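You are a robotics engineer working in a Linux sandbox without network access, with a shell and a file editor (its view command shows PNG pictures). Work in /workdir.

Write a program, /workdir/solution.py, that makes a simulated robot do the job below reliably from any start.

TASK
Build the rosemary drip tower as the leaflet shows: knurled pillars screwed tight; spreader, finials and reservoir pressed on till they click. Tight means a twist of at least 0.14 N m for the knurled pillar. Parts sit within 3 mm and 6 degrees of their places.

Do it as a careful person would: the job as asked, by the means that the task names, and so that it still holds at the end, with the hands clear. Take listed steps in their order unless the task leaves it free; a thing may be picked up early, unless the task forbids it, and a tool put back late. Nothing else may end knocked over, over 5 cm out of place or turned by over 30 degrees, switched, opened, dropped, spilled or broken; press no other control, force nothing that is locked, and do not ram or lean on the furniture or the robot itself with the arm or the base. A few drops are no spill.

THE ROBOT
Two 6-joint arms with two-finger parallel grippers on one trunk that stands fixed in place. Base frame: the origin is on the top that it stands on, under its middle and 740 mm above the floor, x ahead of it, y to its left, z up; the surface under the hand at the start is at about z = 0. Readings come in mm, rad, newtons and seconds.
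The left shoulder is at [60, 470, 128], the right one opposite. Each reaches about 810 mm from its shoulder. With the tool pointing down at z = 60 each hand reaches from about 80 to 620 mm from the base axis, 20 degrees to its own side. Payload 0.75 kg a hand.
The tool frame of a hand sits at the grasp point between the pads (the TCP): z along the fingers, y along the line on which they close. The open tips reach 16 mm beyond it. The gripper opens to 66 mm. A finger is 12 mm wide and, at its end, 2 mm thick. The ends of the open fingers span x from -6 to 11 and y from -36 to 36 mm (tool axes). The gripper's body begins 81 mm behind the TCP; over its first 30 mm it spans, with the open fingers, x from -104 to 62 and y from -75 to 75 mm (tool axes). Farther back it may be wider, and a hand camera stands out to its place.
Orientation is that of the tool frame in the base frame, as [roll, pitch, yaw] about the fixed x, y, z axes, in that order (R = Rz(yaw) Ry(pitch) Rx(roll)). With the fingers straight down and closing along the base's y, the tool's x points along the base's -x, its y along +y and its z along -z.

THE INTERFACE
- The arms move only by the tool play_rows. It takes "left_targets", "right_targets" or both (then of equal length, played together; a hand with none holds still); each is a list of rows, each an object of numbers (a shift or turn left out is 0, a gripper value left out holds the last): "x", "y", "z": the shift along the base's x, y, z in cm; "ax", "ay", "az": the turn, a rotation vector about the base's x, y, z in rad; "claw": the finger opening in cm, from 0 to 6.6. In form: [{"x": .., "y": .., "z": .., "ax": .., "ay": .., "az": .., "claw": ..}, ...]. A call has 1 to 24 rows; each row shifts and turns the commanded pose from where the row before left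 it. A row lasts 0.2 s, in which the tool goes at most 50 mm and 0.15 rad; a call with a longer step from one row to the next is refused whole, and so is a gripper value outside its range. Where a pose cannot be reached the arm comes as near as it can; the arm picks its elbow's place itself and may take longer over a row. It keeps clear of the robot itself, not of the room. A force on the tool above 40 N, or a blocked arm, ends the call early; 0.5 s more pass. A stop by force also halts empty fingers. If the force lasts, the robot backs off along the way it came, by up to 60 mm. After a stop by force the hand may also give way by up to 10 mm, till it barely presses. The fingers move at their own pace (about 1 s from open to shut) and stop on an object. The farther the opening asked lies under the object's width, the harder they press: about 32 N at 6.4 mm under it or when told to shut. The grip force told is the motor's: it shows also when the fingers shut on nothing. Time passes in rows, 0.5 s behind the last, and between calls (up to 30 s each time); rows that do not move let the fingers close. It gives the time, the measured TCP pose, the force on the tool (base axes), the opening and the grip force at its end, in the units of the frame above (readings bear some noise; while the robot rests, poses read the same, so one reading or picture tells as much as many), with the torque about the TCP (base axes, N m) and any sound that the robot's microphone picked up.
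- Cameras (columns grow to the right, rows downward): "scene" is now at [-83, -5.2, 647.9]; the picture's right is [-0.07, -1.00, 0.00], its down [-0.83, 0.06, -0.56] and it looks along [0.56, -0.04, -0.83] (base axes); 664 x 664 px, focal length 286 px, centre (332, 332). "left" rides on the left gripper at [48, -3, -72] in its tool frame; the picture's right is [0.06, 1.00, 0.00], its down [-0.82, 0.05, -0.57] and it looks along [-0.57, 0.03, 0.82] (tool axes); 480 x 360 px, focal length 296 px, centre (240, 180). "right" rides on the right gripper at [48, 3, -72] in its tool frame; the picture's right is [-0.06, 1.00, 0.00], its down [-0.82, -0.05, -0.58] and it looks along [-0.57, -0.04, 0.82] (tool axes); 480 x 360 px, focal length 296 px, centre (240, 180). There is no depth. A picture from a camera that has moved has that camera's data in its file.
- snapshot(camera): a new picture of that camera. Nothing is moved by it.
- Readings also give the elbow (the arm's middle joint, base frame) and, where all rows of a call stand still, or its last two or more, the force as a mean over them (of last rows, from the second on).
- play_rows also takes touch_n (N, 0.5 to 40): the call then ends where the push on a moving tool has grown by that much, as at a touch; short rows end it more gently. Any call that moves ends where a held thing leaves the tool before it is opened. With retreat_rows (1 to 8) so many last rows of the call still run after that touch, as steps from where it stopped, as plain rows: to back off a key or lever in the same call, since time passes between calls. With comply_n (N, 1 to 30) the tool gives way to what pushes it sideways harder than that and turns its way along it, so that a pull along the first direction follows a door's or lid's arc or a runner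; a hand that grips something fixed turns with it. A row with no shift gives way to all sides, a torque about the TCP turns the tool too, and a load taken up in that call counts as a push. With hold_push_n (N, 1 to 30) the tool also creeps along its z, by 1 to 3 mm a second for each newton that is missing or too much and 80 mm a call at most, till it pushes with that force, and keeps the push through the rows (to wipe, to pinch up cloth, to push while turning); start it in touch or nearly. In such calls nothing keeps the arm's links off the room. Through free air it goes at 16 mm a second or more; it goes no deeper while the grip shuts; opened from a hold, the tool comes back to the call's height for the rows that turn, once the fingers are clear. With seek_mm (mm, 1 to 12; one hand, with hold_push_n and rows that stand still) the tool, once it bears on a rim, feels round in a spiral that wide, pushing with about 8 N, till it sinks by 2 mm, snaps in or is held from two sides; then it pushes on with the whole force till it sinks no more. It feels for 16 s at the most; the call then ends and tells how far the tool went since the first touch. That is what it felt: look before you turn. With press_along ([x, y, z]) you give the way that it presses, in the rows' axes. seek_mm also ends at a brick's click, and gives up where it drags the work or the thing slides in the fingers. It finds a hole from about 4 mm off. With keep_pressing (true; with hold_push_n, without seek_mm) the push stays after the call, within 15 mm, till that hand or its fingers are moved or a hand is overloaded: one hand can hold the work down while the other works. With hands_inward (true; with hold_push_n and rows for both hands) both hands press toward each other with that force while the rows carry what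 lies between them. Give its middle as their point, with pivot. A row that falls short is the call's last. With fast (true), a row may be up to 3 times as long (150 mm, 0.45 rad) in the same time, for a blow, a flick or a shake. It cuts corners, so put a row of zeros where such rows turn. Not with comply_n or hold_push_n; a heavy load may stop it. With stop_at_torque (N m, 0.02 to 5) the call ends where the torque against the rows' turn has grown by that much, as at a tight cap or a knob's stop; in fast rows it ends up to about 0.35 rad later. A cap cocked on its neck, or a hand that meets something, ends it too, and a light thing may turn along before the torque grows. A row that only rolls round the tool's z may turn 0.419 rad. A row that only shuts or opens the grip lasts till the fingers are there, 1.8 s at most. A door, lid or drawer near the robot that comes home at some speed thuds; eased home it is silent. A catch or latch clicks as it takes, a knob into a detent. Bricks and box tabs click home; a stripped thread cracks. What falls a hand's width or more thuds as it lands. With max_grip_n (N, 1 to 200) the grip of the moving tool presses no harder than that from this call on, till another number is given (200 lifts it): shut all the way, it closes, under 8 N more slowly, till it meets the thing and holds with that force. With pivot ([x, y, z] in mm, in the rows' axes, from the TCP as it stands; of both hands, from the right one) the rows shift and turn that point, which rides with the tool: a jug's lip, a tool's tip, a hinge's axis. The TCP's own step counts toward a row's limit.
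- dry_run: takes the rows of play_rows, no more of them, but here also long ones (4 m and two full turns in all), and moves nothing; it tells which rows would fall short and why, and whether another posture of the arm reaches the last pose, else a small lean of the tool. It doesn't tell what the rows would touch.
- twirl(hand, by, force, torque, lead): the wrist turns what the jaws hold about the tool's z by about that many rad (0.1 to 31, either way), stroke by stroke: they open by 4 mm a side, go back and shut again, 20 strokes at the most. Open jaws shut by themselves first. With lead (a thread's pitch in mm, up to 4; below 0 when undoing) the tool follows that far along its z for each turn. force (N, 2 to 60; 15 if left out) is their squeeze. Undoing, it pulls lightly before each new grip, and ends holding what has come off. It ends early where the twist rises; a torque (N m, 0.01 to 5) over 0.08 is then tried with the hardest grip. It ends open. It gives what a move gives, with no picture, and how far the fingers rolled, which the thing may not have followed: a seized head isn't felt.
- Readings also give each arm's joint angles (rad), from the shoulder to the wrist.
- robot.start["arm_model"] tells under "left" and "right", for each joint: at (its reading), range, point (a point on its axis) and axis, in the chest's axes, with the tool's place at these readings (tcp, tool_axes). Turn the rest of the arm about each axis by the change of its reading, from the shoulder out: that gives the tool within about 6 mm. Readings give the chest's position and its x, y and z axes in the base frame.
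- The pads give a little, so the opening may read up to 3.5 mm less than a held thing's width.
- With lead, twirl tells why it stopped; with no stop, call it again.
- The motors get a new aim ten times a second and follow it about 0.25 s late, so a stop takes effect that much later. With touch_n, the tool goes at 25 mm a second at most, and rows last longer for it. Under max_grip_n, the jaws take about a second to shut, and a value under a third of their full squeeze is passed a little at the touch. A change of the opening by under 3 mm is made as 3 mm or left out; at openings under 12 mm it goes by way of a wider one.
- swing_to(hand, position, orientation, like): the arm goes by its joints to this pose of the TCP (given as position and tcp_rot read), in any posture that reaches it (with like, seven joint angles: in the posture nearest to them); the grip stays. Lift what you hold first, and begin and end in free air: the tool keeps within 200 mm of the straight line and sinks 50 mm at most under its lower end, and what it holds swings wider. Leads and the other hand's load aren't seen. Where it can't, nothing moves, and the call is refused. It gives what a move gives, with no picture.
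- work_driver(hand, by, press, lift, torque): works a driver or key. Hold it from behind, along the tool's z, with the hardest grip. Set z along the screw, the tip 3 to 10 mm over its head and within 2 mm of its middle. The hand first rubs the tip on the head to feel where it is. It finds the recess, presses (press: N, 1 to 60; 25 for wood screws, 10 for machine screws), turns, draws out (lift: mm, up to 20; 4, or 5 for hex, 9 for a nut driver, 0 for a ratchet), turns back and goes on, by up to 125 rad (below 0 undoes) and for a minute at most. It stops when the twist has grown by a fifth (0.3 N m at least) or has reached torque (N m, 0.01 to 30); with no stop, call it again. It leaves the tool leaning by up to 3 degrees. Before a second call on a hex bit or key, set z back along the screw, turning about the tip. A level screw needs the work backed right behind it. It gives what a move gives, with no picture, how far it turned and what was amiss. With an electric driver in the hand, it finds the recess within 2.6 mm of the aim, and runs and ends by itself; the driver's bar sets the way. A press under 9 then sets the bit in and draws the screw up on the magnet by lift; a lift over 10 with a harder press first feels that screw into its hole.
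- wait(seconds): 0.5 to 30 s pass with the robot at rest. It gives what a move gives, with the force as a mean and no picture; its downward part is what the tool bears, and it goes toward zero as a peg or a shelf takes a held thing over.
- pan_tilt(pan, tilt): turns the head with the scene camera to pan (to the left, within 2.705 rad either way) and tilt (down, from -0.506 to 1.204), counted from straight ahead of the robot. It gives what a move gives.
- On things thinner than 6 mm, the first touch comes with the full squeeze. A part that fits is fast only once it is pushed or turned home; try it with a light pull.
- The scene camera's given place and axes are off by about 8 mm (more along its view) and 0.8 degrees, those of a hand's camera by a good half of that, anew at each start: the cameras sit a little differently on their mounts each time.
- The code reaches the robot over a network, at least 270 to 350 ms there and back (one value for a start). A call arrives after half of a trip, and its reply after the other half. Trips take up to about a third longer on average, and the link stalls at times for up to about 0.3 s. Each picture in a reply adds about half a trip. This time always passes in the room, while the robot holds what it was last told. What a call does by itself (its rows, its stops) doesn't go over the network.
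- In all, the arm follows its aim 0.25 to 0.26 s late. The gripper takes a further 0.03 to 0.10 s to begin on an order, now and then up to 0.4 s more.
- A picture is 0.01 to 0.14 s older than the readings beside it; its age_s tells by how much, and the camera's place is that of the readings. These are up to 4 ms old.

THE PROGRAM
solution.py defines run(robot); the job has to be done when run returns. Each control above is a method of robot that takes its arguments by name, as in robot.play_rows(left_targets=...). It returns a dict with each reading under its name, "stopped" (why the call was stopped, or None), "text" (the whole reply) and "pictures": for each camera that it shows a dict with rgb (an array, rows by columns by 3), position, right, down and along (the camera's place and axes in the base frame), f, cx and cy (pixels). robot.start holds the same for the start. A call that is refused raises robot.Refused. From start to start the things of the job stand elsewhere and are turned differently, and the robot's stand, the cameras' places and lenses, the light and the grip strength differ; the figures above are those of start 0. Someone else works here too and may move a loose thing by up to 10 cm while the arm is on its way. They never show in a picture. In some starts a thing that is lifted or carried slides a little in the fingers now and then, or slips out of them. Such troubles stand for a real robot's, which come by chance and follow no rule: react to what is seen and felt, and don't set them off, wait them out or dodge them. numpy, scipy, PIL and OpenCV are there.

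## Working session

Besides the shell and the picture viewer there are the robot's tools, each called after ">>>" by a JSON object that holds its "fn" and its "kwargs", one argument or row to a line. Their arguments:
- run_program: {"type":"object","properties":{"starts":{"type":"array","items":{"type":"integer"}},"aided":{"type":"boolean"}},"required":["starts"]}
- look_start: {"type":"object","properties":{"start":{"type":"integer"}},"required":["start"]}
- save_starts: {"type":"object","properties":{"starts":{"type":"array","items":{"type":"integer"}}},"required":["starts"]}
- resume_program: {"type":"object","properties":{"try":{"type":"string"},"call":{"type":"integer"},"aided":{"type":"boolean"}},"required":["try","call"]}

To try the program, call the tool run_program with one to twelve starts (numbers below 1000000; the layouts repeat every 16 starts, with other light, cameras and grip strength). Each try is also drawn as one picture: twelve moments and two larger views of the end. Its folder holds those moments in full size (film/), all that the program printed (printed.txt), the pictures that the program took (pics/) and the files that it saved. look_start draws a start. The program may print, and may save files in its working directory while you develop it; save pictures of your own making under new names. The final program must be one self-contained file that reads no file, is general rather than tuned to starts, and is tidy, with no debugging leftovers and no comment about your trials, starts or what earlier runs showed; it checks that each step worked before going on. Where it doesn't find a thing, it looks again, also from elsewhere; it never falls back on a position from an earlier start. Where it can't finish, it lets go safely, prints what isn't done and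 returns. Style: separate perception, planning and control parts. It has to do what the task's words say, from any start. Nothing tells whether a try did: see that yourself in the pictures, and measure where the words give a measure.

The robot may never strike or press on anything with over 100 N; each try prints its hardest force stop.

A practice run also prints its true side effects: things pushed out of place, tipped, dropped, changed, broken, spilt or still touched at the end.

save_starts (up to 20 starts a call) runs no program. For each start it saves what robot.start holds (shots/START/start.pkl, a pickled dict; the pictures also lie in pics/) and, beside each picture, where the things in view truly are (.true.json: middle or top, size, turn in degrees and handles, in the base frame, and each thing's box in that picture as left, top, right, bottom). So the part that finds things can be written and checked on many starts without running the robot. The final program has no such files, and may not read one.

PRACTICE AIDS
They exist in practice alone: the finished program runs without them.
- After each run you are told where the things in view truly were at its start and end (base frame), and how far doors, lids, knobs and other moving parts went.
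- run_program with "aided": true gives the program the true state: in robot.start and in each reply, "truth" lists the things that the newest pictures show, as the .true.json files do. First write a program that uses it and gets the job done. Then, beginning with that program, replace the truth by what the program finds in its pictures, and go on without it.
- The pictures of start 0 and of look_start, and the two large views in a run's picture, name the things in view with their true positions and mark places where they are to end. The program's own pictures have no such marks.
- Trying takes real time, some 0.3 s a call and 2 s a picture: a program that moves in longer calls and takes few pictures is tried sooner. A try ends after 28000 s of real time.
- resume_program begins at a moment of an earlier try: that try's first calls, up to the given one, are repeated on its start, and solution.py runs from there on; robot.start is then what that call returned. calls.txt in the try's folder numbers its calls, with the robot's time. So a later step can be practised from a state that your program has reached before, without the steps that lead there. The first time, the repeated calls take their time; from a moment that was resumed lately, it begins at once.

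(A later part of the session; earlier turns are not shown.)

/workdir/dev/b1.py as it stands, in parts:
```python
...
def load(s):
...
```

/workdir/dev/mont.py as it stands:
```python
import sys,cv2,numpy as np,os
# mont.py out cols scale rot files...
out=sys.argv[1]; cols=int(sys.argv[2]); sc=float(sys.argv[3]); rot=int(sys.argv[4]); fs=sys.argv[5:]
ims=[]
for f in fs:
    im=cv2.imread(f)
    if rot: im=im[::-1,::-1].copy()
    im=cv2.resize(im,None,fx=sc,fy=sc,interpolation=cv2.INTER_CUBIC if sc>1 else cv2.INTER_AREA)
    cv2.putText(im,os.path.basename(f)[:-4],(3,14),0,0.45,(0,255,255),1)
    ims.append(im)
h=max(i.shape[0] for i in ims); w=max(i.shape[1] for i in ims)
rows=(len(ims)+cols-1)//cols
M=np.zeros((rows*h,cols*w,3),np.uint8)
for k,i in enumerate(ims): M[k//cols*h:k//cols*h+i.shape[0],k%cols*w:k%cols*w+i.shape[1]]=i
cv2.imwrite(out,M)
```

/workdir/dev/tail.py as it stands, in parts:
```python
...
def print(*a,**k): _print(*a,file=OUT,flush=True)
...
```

```bash
cd /workdir; cat > dev/seq.py <<'E'
import sys
L=[l.split() for l in open(f'/workdir/runs/{sys.argv[1]}/calls.txt')]; a,b=map(int,sys.argv[2:4]); t0=0; s=''; k=0
for l in L:
    n,t=int(l[0]),float(l[1])
    if a<=n<=b:
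        if l[-1]=='snapshot': s+=f' [{n}]'
        else: s+=' %.1f'%(t-t0) if t-t0>1.25 else '.'
    t0=t
print(s)
E
python dev/seq.py 044_start75 440 640; ls runs/044_start75/pics | grep png | sort -n | awk -F_ '$1>480 && $1<720' | sed 's/.png//;s/_left/l/;s/_right/r/;s/_scene/s/' | tr '\n' ' '
```

```text
............. 1.3 1.3 1.8 [456] 3.4 [458] 5.4 4.1 1.8 [462] 1.3. 1.3 1.9 3.2 1.5 [469] 3.2 [471] 3.2 [473] 3.1 [475] 3.1 [477] 4.5 [479] 4.5 [481] 6.4 1.9 4.9 [485] 3.3 [487] 3.4 [489] 6.8 1.4 [492] 1.6 [494] 2.1 1.7. 1.3 1.3 1.8 3.2 1.5 [503] 3.3 [505] 3.3 [507] 3.6 [509] 3.1 [511] 4.5 [513] 4.4 [515] 3.0 5.9 5.3 [519] 3.4 [521] 3.4 [523] 3.1 [525] 2.2 [527] 2.3 [529] 2.3 [531] 2.2 [533] 5.7 [535] 2.9 [537] 2.1 [539] 2.1 [541] 2.1 [543] 2.1 [545] 2.8 2.3 [548] 2.2 [550] 2.3 [552] 2.3 [554] 2.3 [556] 5.7 [558] 2.9 [560] 2.0 [562] 2.0 [564] 2.0 [566] 2.1 [568] 2.9 [570] 10.1 [572] 3.4 [574] 3.2 [576] 3.7 [578] 2.5 [580] 2.5 [582] 2.5 [584] 4.3 [586] 2.3 [588] 2.0 [590] 2.0 [592] 2.2 [594] 2.1 [596] 2.8 2.1 [599] 2.5 [601] 2.5 [603] 2.5 [605] 2.9 [607] 2.3 [609] 2.3 [611] 2.3 [613] 2.0 [615] 2.1 [617] 2.5 [619] 8.3 [621] 2.1 5.3 [624] 5.2 [626] 3.3 [628] 3.3 [630] 6.1 [632] 2.7 5.3 [635] 1.3. 1.5. 1.9
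481r 484r 507r 509r 513l 520l 522l 524l 526l 529l 531l 533l 538l 540l 542l 545l 547l 557l 559l 561l 563l 565l 567l 569l 574l 576l 578l 580l 582l 584l 586l 588l 590l 592l 594l 596l 598l 600l 603r 606r 608r 610r 612r 614r 616r 618r 620r 622r 624r 626s 628l 630l 632l 634l 636l 638l 640l 642l 644l 646l 648l 650l 652l 656r 658r 660r 662r 664r 666r 668r 670r 672r 674r 676s 678l 681l 683l 685l 687l 689l 692l 699l 702l 704l 706l 708l 710l 713l 715l 
```

View /workdir/runs/044_start75/film.png

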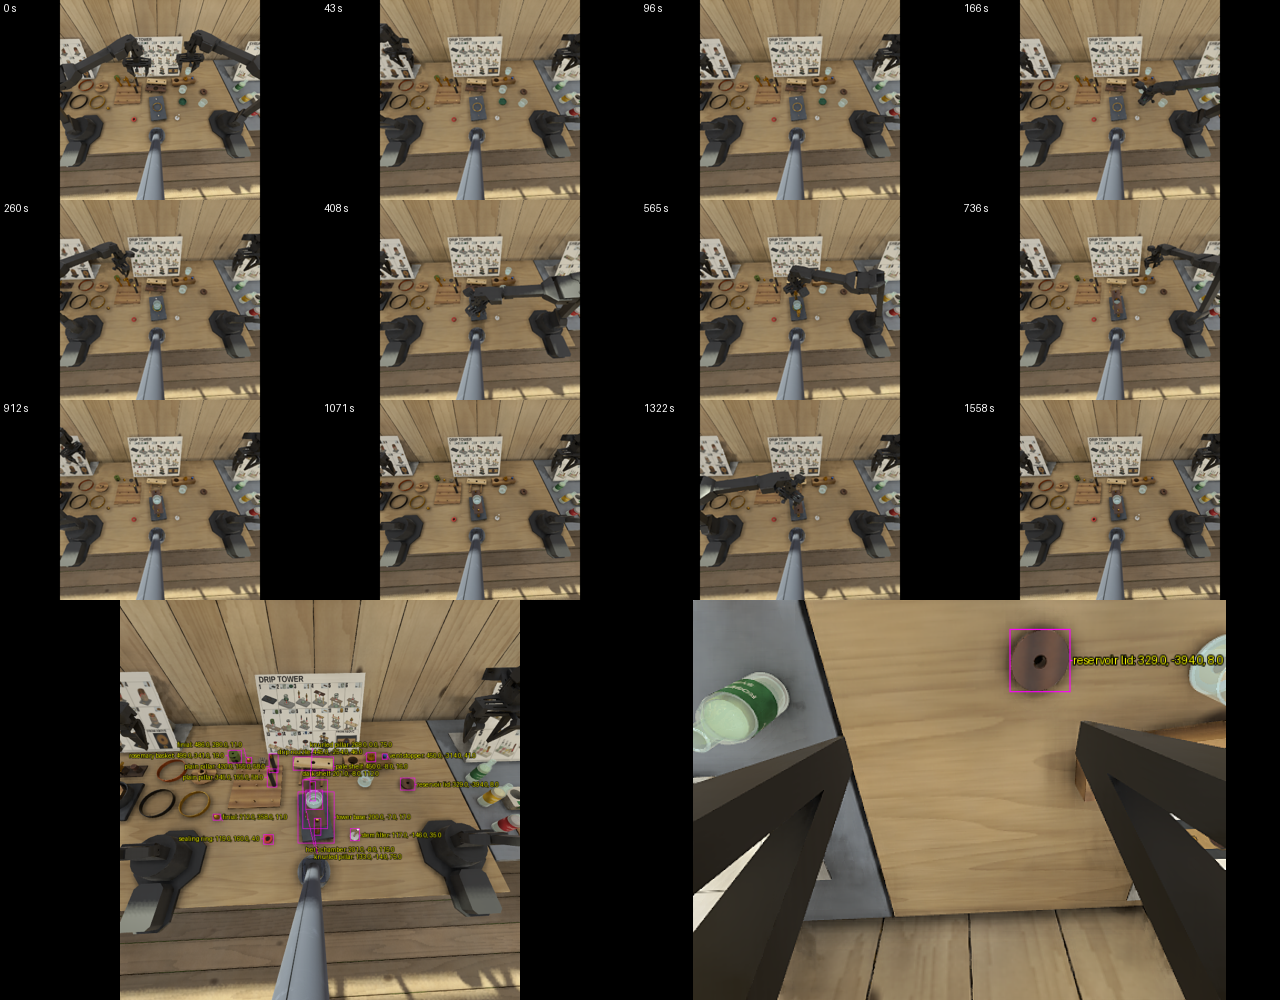

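```bash
cd /workdir/runs/044_start75/pics && python ../../../dev/mont.py /tmp/m.jpg 4 0.7 0 513_left.png 520_left.png 522_left.png 545_left.png 547_left.png 557_left.png 689_left.png 692_left.png; python - <<'E'
import json
for n in ('513_left','545_left','547_left','692_left'):
    j=json.load(open(n+'.json')); print(n,j['position'],j['along'])
E
cd /workdir; cat src/f_find.py; sed -n 27,70p dev/lib.py; KEEP=0 ./mk
```

```text
513_left [524.6, 673.0, 141.0] [-0.0223, -0.2641, -0.9642]
545_left [530.0, 721.2, 146.9] [0.2103, -0.229, -0.9505]
547_left [533.3, 703.5, 128.4] [0.2269, -0.2342, -0.9454]
692_left [526.0, 703.2, 141.0] [0.2889, -0.5576, -0.7782]
# ======================================================================================
# Perception: finding things whose place is not known
# ======================================================================================

MAP_CORNER, MAP_CELL, MAP_SIZE = np.array([-80.0, -680]), 4.0, (200, 340)
CAMERA_DOUBT = covariance(0.8, 0.8, 0.005, 0.005)


@dataclass
class Sighting:
    kind: str
    pose: np.ndarray
    spread: np.ndarray = None
    support: float = 0.0

    @property
    def middle(self):
        return apply(self.pose, SHAPES[self.kind].middle)


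def spins(kind):
    """The turns of a part that leave it looking the same."""
    return np.array([pose(R=rot_z(a * DEG)) for a in range(0, 360, 15 if SHAPES[kind].round else 180)])


def nearest_spin(kind, T, like):
    return max(T @ spins(kind), key=lambda spun: spun[:3, 0] @ like[:3, 0])


def unexplained(world, picture):
    """The pixels that show neither the fingers nor a known thing in its own paint."""
    free = np.float32(picture.covered == 0)
    for body in world.present():
        for solid, points in zip(body.shape.solids, (apply(body.pose, s.corners) for s in body.shape.solids)):
            if solid.paint != "beech" and picture.depth(points).min() > 20:
                hull = cv2.convexHull(picture.project(points).round().astype(np.int32))
                (left, top), (right, bottom) = np.clip([hull[:, 0].min(0) - 2, hull[:, 0].max(0) + 3], 0, picture.size)
                if right > left and bottom > top:
                    inside = cv2.fillConvexPoly(np.zeros((bottom - top, right - left), np.uint8), hull - [left, top], 1)
                    own = cv2.dilate(inside, None) & (likeness(picture.rgb[top:bottom, left:right], solid.paint) > 0.1)
                    free[top:bottom, left:right] *= 1 - own
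    return free


def paint_map(world, pictures, paint, heights):
    """How well the pictures agree that the paint is at these heights above each cell of the table."""
    total, count = 0, 0.3
    rows, columns = np.ogrid[:MAP_SIZE[0], :MAP_SIZE[1]]
    for picture in pictures:
        seen = unexplained(world, picture)
        layers = np.dstack([likeness(picture.rgb, paint) * seen, seen])
        lens = np.array([[picture.focal, 0, picture.centre[0]], [0, picture.focal, picture.centre[1]], [0, 0, 1]])
        flat = 0
        for height in heights:
            plane = picture.pose[:3, :3].T @ np.c_[MAP_CELL * np.eye(3)[:, [1, 0]], [*MAP_CORNER, height] - picture.eye]
            flat = flat + cv2.warpPerspective(layers, lens @ plane, MAP_SIZE[::-1],
                                              flags=cv2.WARP_INVERSE_MAP | cv2.INTER_LINEAR)
        depth = np.float32(plane[2, 0] * columns + plane[2, 1] * rows + plane[2, 2])
        weight = (depth > 40) * (300 / np.maximum(depth, 300)) ** 2 / len(heights)
        total, count = total + flat[..., 0] * weight, count + flat[..., 1] * weight
    return total / count


def likely_places(world, pictures, kind, floor, backdrop=()):
    """Where blobs of the kind's paint and size lie that the backdrop lacks, the clearest first, each with its heading."""
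    solid = SHAPES[kind].solids[0]
    bulk = solid.corners[solid.corners[:, 0] > 0.8 * solid.high[0], 2]
    heights = floor + bulk.min() + np.ptp(bulk) * np.array([0.15, 0.5, 0.9])
    paint = np.maximum(paint_map(world, pictures, solid.paint, heights) - paint_map(world, backdrop, solid.paint, heights), 0)
    size = min(solid.high[1] * 1.5, solid.high[0]) / MAP_CELL
    blobs = cv2.GaussianBlur(paint, (0, 0), size / 2) - cv2.GaussianBlur(paint, (0, 0), 1.5 * size)
    peaks = np.argwhere((blobs == ndimage.maximum_filter(blobs, int(2 * size) + 3)) & (blobs > 0.04))
    for cell in sorted(peaks, key=lambda cell: -blobs[tuple(cell)]):
        cell, heading = (cell, 0) if SHAPES[kind].round else best_box(paint, cell, solid.high[:2] / MAP_CELL)
        spot = pose((*(MAP_CORNER + MAP_CELL * cell), floor), rot_z(heading))
        if not any(clashes(Sighting(kind, spot), body) for body in world.present()):
            yield spot


def best_box(paint, cell, half):
    """The middle and heading of the box, over the given cell, that the paint fills best."""
    reach = int(np.hypot(*half)) + 4
    patch = cv2.getRectSubPix(paint.astype(np.float32), (4 * reach + 1,) * 2, cell[::-1].astype(float))
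    offsets = np.moveaxis(np.mgrid[-reach:reach + 1, -reach:reach + 1], 0, -1)
    fits = []
    for heading in np.arange(0, np.pi, 3 * DEG):
        beyond = (abs(offsets @ rot_z(heading)[:2, :2]) - half).max(2)
        fill = cv2.matchTemplate(patch, np.float32(np.clip(-beyond, -1, 1) * (beyond < 3)), cv2.TM_CCORR) * (beyond < 0)
        fits.append((fill.max(), cell + offsets.reshape(-1, 2)[fill.argmax()], heading))
    return max(fits, key=lambda fit: fit[0])[1:]


@functools.cache
def toppled_poses(kind):
    """The poses, with the middle above the origin, in which a round part can rest when it has toppled."""
    shape = SHAPES[kind]
    if not shape.round:
        return []
    section = np.vstack([solid.outline * [sign, 1] for solid in shape.solids for sign in (1, -1)]) - [0, shape.middle[2]]
    hull = cv2.convexHull(section.astype(np.float32))[:, 0].astype(float)
    poses = []
    for a, b in zip(hull, np.roll(hull, -1, 0)):
        outward, upward = unit(b - a)[::-1] * [1, -1]
        lying = pose(UP * (a @ [outward, upward]), rot_y(np.arctan2(outward, -upward))) @ pose(-shape.middle)
        if outward > 0.1 and np.linalg.norm(b - a) > max(11, shape.radius / 2):
            poses += [pose(R=rot_z(heading)) @ lying for heading in np.arange(0, 360, 30) * DEG]
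    return poses


def best_views(world, pictures, middle, reach, but=None):
    """The pictures that show a place best and from different sides, each with its screens."""
    probes = middle + np.r_[np.eye(3), -np.eye(3)[:2], [UP / 2]] * 0.55 * reach
    rated = []
    for picture in pictures:
        clear = picture.shows(picture.project(probes))
        if clear.mean() > 0.6:
            screens = world.screens(picture, middle, reach, but)
            for shape, T in screens:
                clear &= ~shape.hides(apply(inverse(T), probes), apply(inverse(T), picture.eye), 0)
            rated.append([clear.mean() ** 3 / np.linalg.norm(picture.eye - middle), picture, screens])
    chosen = []
    while rated and len(chosen) < 3:
        rated.sort(key=lambda view: view[0])
        rating, picture, screens = rated.pop()
        if chosen and rating < 1 / 900:
            break
        chosen.append((picture, screens))
        for view in rated:
            view[0] *= min(1, 0.6 + np.linalg.norm(unit(view[1].eye - middle) - unit(picture.eye - middle)))
    return chosen


def weigh(views, kind, T, spread):
    """Refines a guessed pose with each view in turn and tells how well they all support the result."""
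    shape = SHAPES[kind]
    M = lever(np.eye(3), -T[:3, :3] @ shape.middle)
    spread, misses = M @ spread @ M.T, 0
    for picture, screens in views:
        match = match_shape(picture, shape, T, spread + CAMERA_DOUBT, screens)
        if match and match.support > 0.33:
            gain = spread @ np.linalg.inv(np.eye(6) + match.information @ (spread + CAMERA_DOUBT))
            T = nudged(T, gain @ (match.pull + match.information @ difference(match.pose, T)))
            spread = spread - gain @ match.information @ spread
        elif (misses := misses + 1) == min(2, len(views)):
            return Sighting(kind, T, spread)
    matches = [m for picture, screens in views if (m := match_shape(picture, shape, T, CAMERA_DOUBT / 2, screens))]
    weights = [m.support * m.share for m in matches]
    return Sighting(kind, T, spread, np.dot(weights, [m.support for m in matches]) / max(sum(weights), 0.45))


def sighting_at(world, pictures, kind, spot, toppled):
    """The pose of a kind near a spot that the pictures support best; upright counts as likelier, sunken as unlikely."""
    shape = SHAPES[kind]
    views = best_views(world, pictures, apply(spot, shape.middle), shape.reach)
    upright = weigh(views, kind, spot, covariance(6, 4, 0.002, 0.05 * (not shape.round)))
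    others = []
    if 0.4 < upright.support < 0.82:
        others.append(weigh(views, kind, upright.pose, covariance(3, 4, 0.3, 0.05)))
    if toppled and upright.support < 0.75:
        rough = [weigh(views[:1], kind, spot @ T, covariance(8, 2, 0.02, 0.2)) for T in toppled_poses(kind)]
        rough.sort(key=lambda sighting: -sighting.support)
        others += [weigh(views, kind, guess.pose, covariance(3, 4, 0.08, 0.15)) for guess in rough[:4] if guess.support]
        if kind in TOP_HEAVY:
            others.append(weigh(views, kind, spot @ pose(UP * shape.height, rot_y(np.pi)), covariance(6, 4, 0.002, 0)))

    def merit(sighting):
        sunken = sighting.pose[2, 3] < world.surfaces(kind, sighting.middle).min() - 5
        return sighting.support + 0.05 * (sighting is upright) - 0.2 * sunken

    return max([upright, *others], key=merit)


def is_mirage(world, backdrop, sighting):
    """Whether a sighting is but a shadow or a print, which the backdrop shows nearly as well."""
    views = best_views(world, backdrop, sighting.middle, SHAPES[sighting.kind].reach)
    return weigh(views, sighting.kind, sighting.pose, covariance(2, 2, 0.03, 0.03)).support > 0.6 * sighting.support


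def clashes(a, b):
    """Whether two things would fill the same room."""
    if b.kind in HOLDERS:
        return False
    middle, shape = apply(inverse(b.pose), a.middle), SHAPES[b.kind]
    if shape.round and shape.radius < 40:
        return np.hypot(*middle[:2]) < shape.radius + 6 and -4 < middle[2] < shape.height + 2
    return shape.distance(middle) < 1


def thaw(path): return Un(open(f'/workdir/runs/{path}.pkl','rb')).load()
import json
@functools.cache
def runlog(run): return pickle.load(open(f'/workdir/runs/{run}/log.pkl','rb'))
def shot_of(run,n):
    LOG,_=runlog(run); snaps=[l[0] for l in LOG if l[1]=='snapshot']
    files=sorted(glob.glob(f'/workdir/runs/{run}/pics/*.png'),key=lambda f:int(os.path.basename(f).split('_')[0]))
    f=files[len(files)-len(snaps)+snaps.index(n)]; s=json.load(open(f[:-3]+'json')); s['rgb']=cv2.imread(f)[:,:,::-1]; return s
def look_of(run,n):
    L=[l for l in runlog(run)[1] if l['n']==n][0]; p=Picture(shot_of(run,n),L['wood']); p.pose=L['mount']
    for f in finger_points(FINGER_COVER,L['opening']): p.cover(f)
    p.pose=L['cam']; return L,p
class Replay:
    def __init__(s,run,n): s.run,s.n=run,n
    def snapshot(s,camera): return {'pictures':{camera:shot_of(s.run,s.n)}}
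def sight_at(run,n):
    Un.robot=Replay(run,n); return thaw(f'{run}/looks/{n}')
def pics_of(job,run,ns):
    cams={l[0]:l for l in runlog(run)[0] if l[1]=='snapshot'}; out=[]; keep={h:(h.q,h.opening) for h in job.world.hands.values()}
    for n in ns:
        if n in cams:
            c=cams[n][2]['camera']; job.sight.robot=Replay(run,n)
            if c in SIDES: job.world.hands[c].opening=[l[3][c+'_width'] for l in runlog(run)[0] if l[0]<=n and c+'_width' in l[3]][-1]
            out.append(job.sight.take(c))
    for h,(q,o) in keep.items(): job.world.move_hand(h,q); h.opening=o
    return out
def cks_of(run): return sorted(int(f.split('ck')[-1][:-4]) for f in glob.glob(f'/workdir/runs/{run}/ck*.pkl'))
def backdrop_of(run):
    n=cks_of(run)[0]; j=thaw(f'{run}/ck{n}'); j.sight.keep_backdrop(pics_of(j,run,range(n))[:29]); return j.sight.backdrop
```

View /tmp/m.jpg

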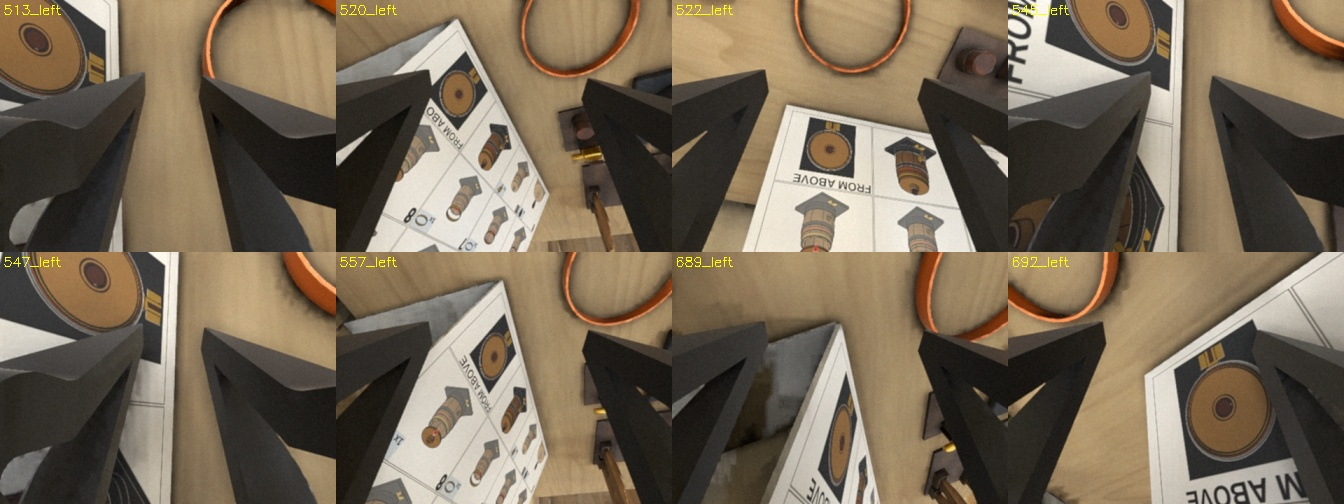

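```bash
cd /workdir && KEEP=0 ./mk "" beaker; python dev/seq.py 044_start73 1000 1330 | cut -c1-1500
```

```text
 [1000] 2.0 [1002] 2.8 [1004] 13.1 [1006] 3.1 [1008] 4.8 [1010] 4.1 [1012] 5.1 [1014] 3.1 [1016] 5.0 [1018] 4.1 [1020] 6.9 [1022] 3.1 [1024] 3.1 [1026] 6.1 2.1 [1029] 2.4 [1031] 2.4 [1033] 2.5 [1035] 4.2 [1037] 2.1 [1039] 2.0 [1041] 2.2 [1043] 2.2 [1045] 2.0 [1047] 2.6 2.1 [1050] 2.5 [1052] 2.4 [1054] 2.5 [1056] 3.5 [1058] 2.2 [1060] 2.3 [1062] 2.3 [1064] 2.0 [1066] 2.7 [1068] 9.0 [1070] 3.0 [1072] 4.9 [1074] 4.3 [1076] 4.7 [1078] 3.0 [1080] 4.5 [1082] 4.5 [1084] 3.2 1.4. 1.9 2.4 [1090] 3.0 [1092] 5.2 [1094] 6.7 [1096] 3.0 [1098] 4.9 [1100] 4.1 [1102] 5.0 [1104] 3.0 [1106] 4.9 [1108] 4.0 [1110] 5.4 2.3 [1113] 2.2 [1115] 2.2 [1117] 2.2 [1119] 2.3 [1121] 5.6 [1123] 3.7 [1125] 3.8 [1127] 2.0 [1129] 2.1 [1131] 2.0 [1133] 2.9 2.3 [1136] 2.3 [1138] 2.2 [1140] 2.2 [1142] 2.2 [1144] 5.7 [1146] 3.5 [1148] 4.9 [1150] 2.1 [1152] 2.0 [1154] 2.0 [1156] 2.8 [1158] 11.4 [1160] 3.0 [1162] 4.8 [1164] 4.1 [1166] 4.6 [1168] 3.1 [1170] 5.0 [1172] 4.1 [1174] 6.8 [1176] 3.0 [1178] 3.2 [1180] 6.6 2.1 [1183] 2.4 [1185] 2.4 [1187] 2.4 [1189] 4.1 [1191] 2.2 [1193] 2.0 [1195] 2.0 [1197] 2.0 [1199] 2.1 [1201] 2.6 2.0 [1204] 2.4 [1206] 2.4 [1208] 2.4 [1210] 3.5 [1212] 2.3 [1214] 2.3 [1216] 2.3 [1218] 2.0 [1220] 2.6 [1222] 8.8 [1224] 3.0 [1226] 4.9 [1228] 4.0 [1230] 4.9 [1232] 3.0 [1234] 4.7 [1236] 4.4 [1238] 3.0 1.3. 1.9 2.5 [1244] 3.0 [1246] 5.3 [1248] 6.8 [1250] 3.0 [1252] 4.9 [1254] 4.1 [1256] 4.6 [1258] 3.0 [1260] 4.8 [1262] 4.1 [1264] 5.8 2.3 [1267] 2.3 [1269] 2.2 [1271] 2.2 [1273] 2.3 [1275] 5.7 [1
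```

>>> {"fn": "run_program", "kwargs": {
  "starts": [75],
  "aided": true
}}

```text
start 75: the program ran to its end; ended at 179 s after 103 calls; force stops 0; side effects: none; picture: runs/045_start75/film.png
truly, at the start (base frame, mm): tower base middle [201.0, -7.0, 17.0], turned 6.0 degrees; drip saucer middle [247.0, -205.0, 7.0], turned -35.0 degrees; beaker middle [218.0, -348.0, 26.0], turned 118.0 degrees; plain pillar middle [420.0, 155.0, 58.0], turned -90.0 degrees; plain pillar middle [345.0, 155.0, 58.0], turned -90.0 degrees; dark shelf middle [374.0, 1.0, 16.0], turned -97.0 degrees; pale shelf middle [450.0, -8.0, 16.0], turned -97.0 degrees; herb chamber middle [542.0, -299.0, 31.0], turned 37.0 degrees; stem filter middle [117.0, -146.0, 35.0], turned -105.0 degrees; rosemary basket middle [499.0, 341.0, 19.0], turned -156.0 degrees; drip nozzle middle [445.0, -254.0, 46.0], turned -85.0 degrees; sealing ring middle [119.0, 160.0, 4.0], turned -36.0 degrees; reservoir lid middle [329.0, -394.0, 8.0], turned -178.0 degrees; vent stopper middle [450.0, -314.0, 41.0], turned -85.0 degrees; knurled pillar middle [420.0, 295.0, 63.0], turned -90.0 degrees; finial middle [212.0, 358.0, 11.0], turned 75.0 degrees
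truly, at the end (base frame, mm): tower base middle [201.0, -7.0, 17.0], turned 6.0 degrees; drip saucer middle [201.0, -8.0, 27.0], turned -5.0 degrees; beaker middle [218.0, -348.0, 26.0], turned 118.0 degrees; plain pillar middle [420.0, 155.0, 58.0], turned -90.0 degrees; plain pillar middle [345.0, 155.0, 58.0], turned -90.0 degrees; dark shelf middle [374.0, 1.0, 16.0], turned -97.0 degrees; pale shelf middle [450.0, -8.0, 16.0], turned -97.0 degrees; herb chamber middle [542.0, -299.0, 31.0], turned 37.0 degrees; stem filter middle [117.0, -146.0, 35.0], turned -105.0 degrees; rosemary basket middle [499.0, 341.0, 19.0], turned -156.0 degrees; drip nozzle middle [445.0, -254.0, 46.0], turned -85.0 degrees; sealing ring middle [119.0, 160.0, 4.0], turned -36.0 degrees; reservoir lid middle [329.0, -394.0, 8.0], turned -178.0 degrees; vent stopper middle [450.0, -314.0, 41.0], turned -85.0 degrees; knurled pillar middle [420.0, 295.0, 63.0], turned -90.0 degrees; finial middle [212.0, 358.0, 11.0], turned 75.0 degrees
cpu 20 calls 103   seated [ 0.3 -0.3 -0. ] 0.0
```

```bash
cd /workdir && head -12 runs/045_start75/out.txt | cut -c1-200; ls runs/044_start73/pics | grep scene.png | sort -n | tr '\n' ' '
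```

```text
A view is left out: there is no room for the camera.
A view is left out: there is no room for the camera.
   inspect knurled pillar [424.9 296.4  55.5] [422.3 297.1  61.6] 0 0.60
   inspect filter [ 119.  -144.8   35.1] [ 119.1 -144.1   34.8] 0 0.65
== saucer 0 call 70 cpu 18
    look 73 0.76/0.97 err [0. 0. 0.] tilt 0/0 z 0.0 dar67 pal64 fil56
saucer right 12 cost 10.3 True
    look 77 0.72/1.00 err [ 0.1  0.  -0.3] tilt 0/0 z 0.0 bas79 dar85 res78 pal86 pla90 pla91
    look 79 0.68/1.00 err [ 0.1  0.  -0.3] tilt 0/0 z 0.0 bas77 res73 dar84 pal84 pla88
  width 56.0 57.8 [ 0.   0.3 -0.1] 32.0
    look 86 0.65/0.86 err [0.3 0.4 0.2] tilt 1/0 z 34.0 bas74 res69 dar83 pal82 pla88
  place cost 6.8 [ 1.3  0.4  1.6  0.   0.9 -0.1]
000_scene.png 004_scene.png 1069_scene.png 1134_scene.png 1225_scene.png 1290_scene.png 1381_scene.png 1446_scene.png 1537_scene.png 1601_scene.png 1692_scene.png 1756_scene.png 1847_scene.png 1911_scene.png 2002_scene.png 2066_scene.png 
```

```bash
cd /workdir && ls && ls src && wc -l src/*.py && ls runs | tail -30
```

```text
dev
fin
mk
pics
runs
shots
sol_v025.py
sol_v032.py
sol_v036.py
sol_v040.py
sol_v044.py
solution.py
src
start0
a_geometry.py
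b_kit.py
c_arm.py
d_picture.py
e_world.py
f_find.py
g_sight.py
h_plan.py
i_control.py
j_job.py
   257 src/a_geometry.py
   156 src/b_kit.py
    74 src/c_arm.py
   227 src/d_picture.py
   211 src/e_world.py
   188 src/f_find.py
   262 src/g_sight.py
   374 src/h_plan.py
   221 src/i_control.py
   553 src/j_job.py
  2523 total
036_start60
036_start61
036_start62
036_start63
037_start58
037_start60
038_start58
039_start58
040_start64
040_start65
040_start66
040_start67
040_start68
040_start69
041_start64
041_start69
042_start64
043_start58
043_start61
043_start62
043_start64
043_start66
043_start68
044_start70
044_start71
044_start72
044_start73
044_start74
044_start75
045_start75
```

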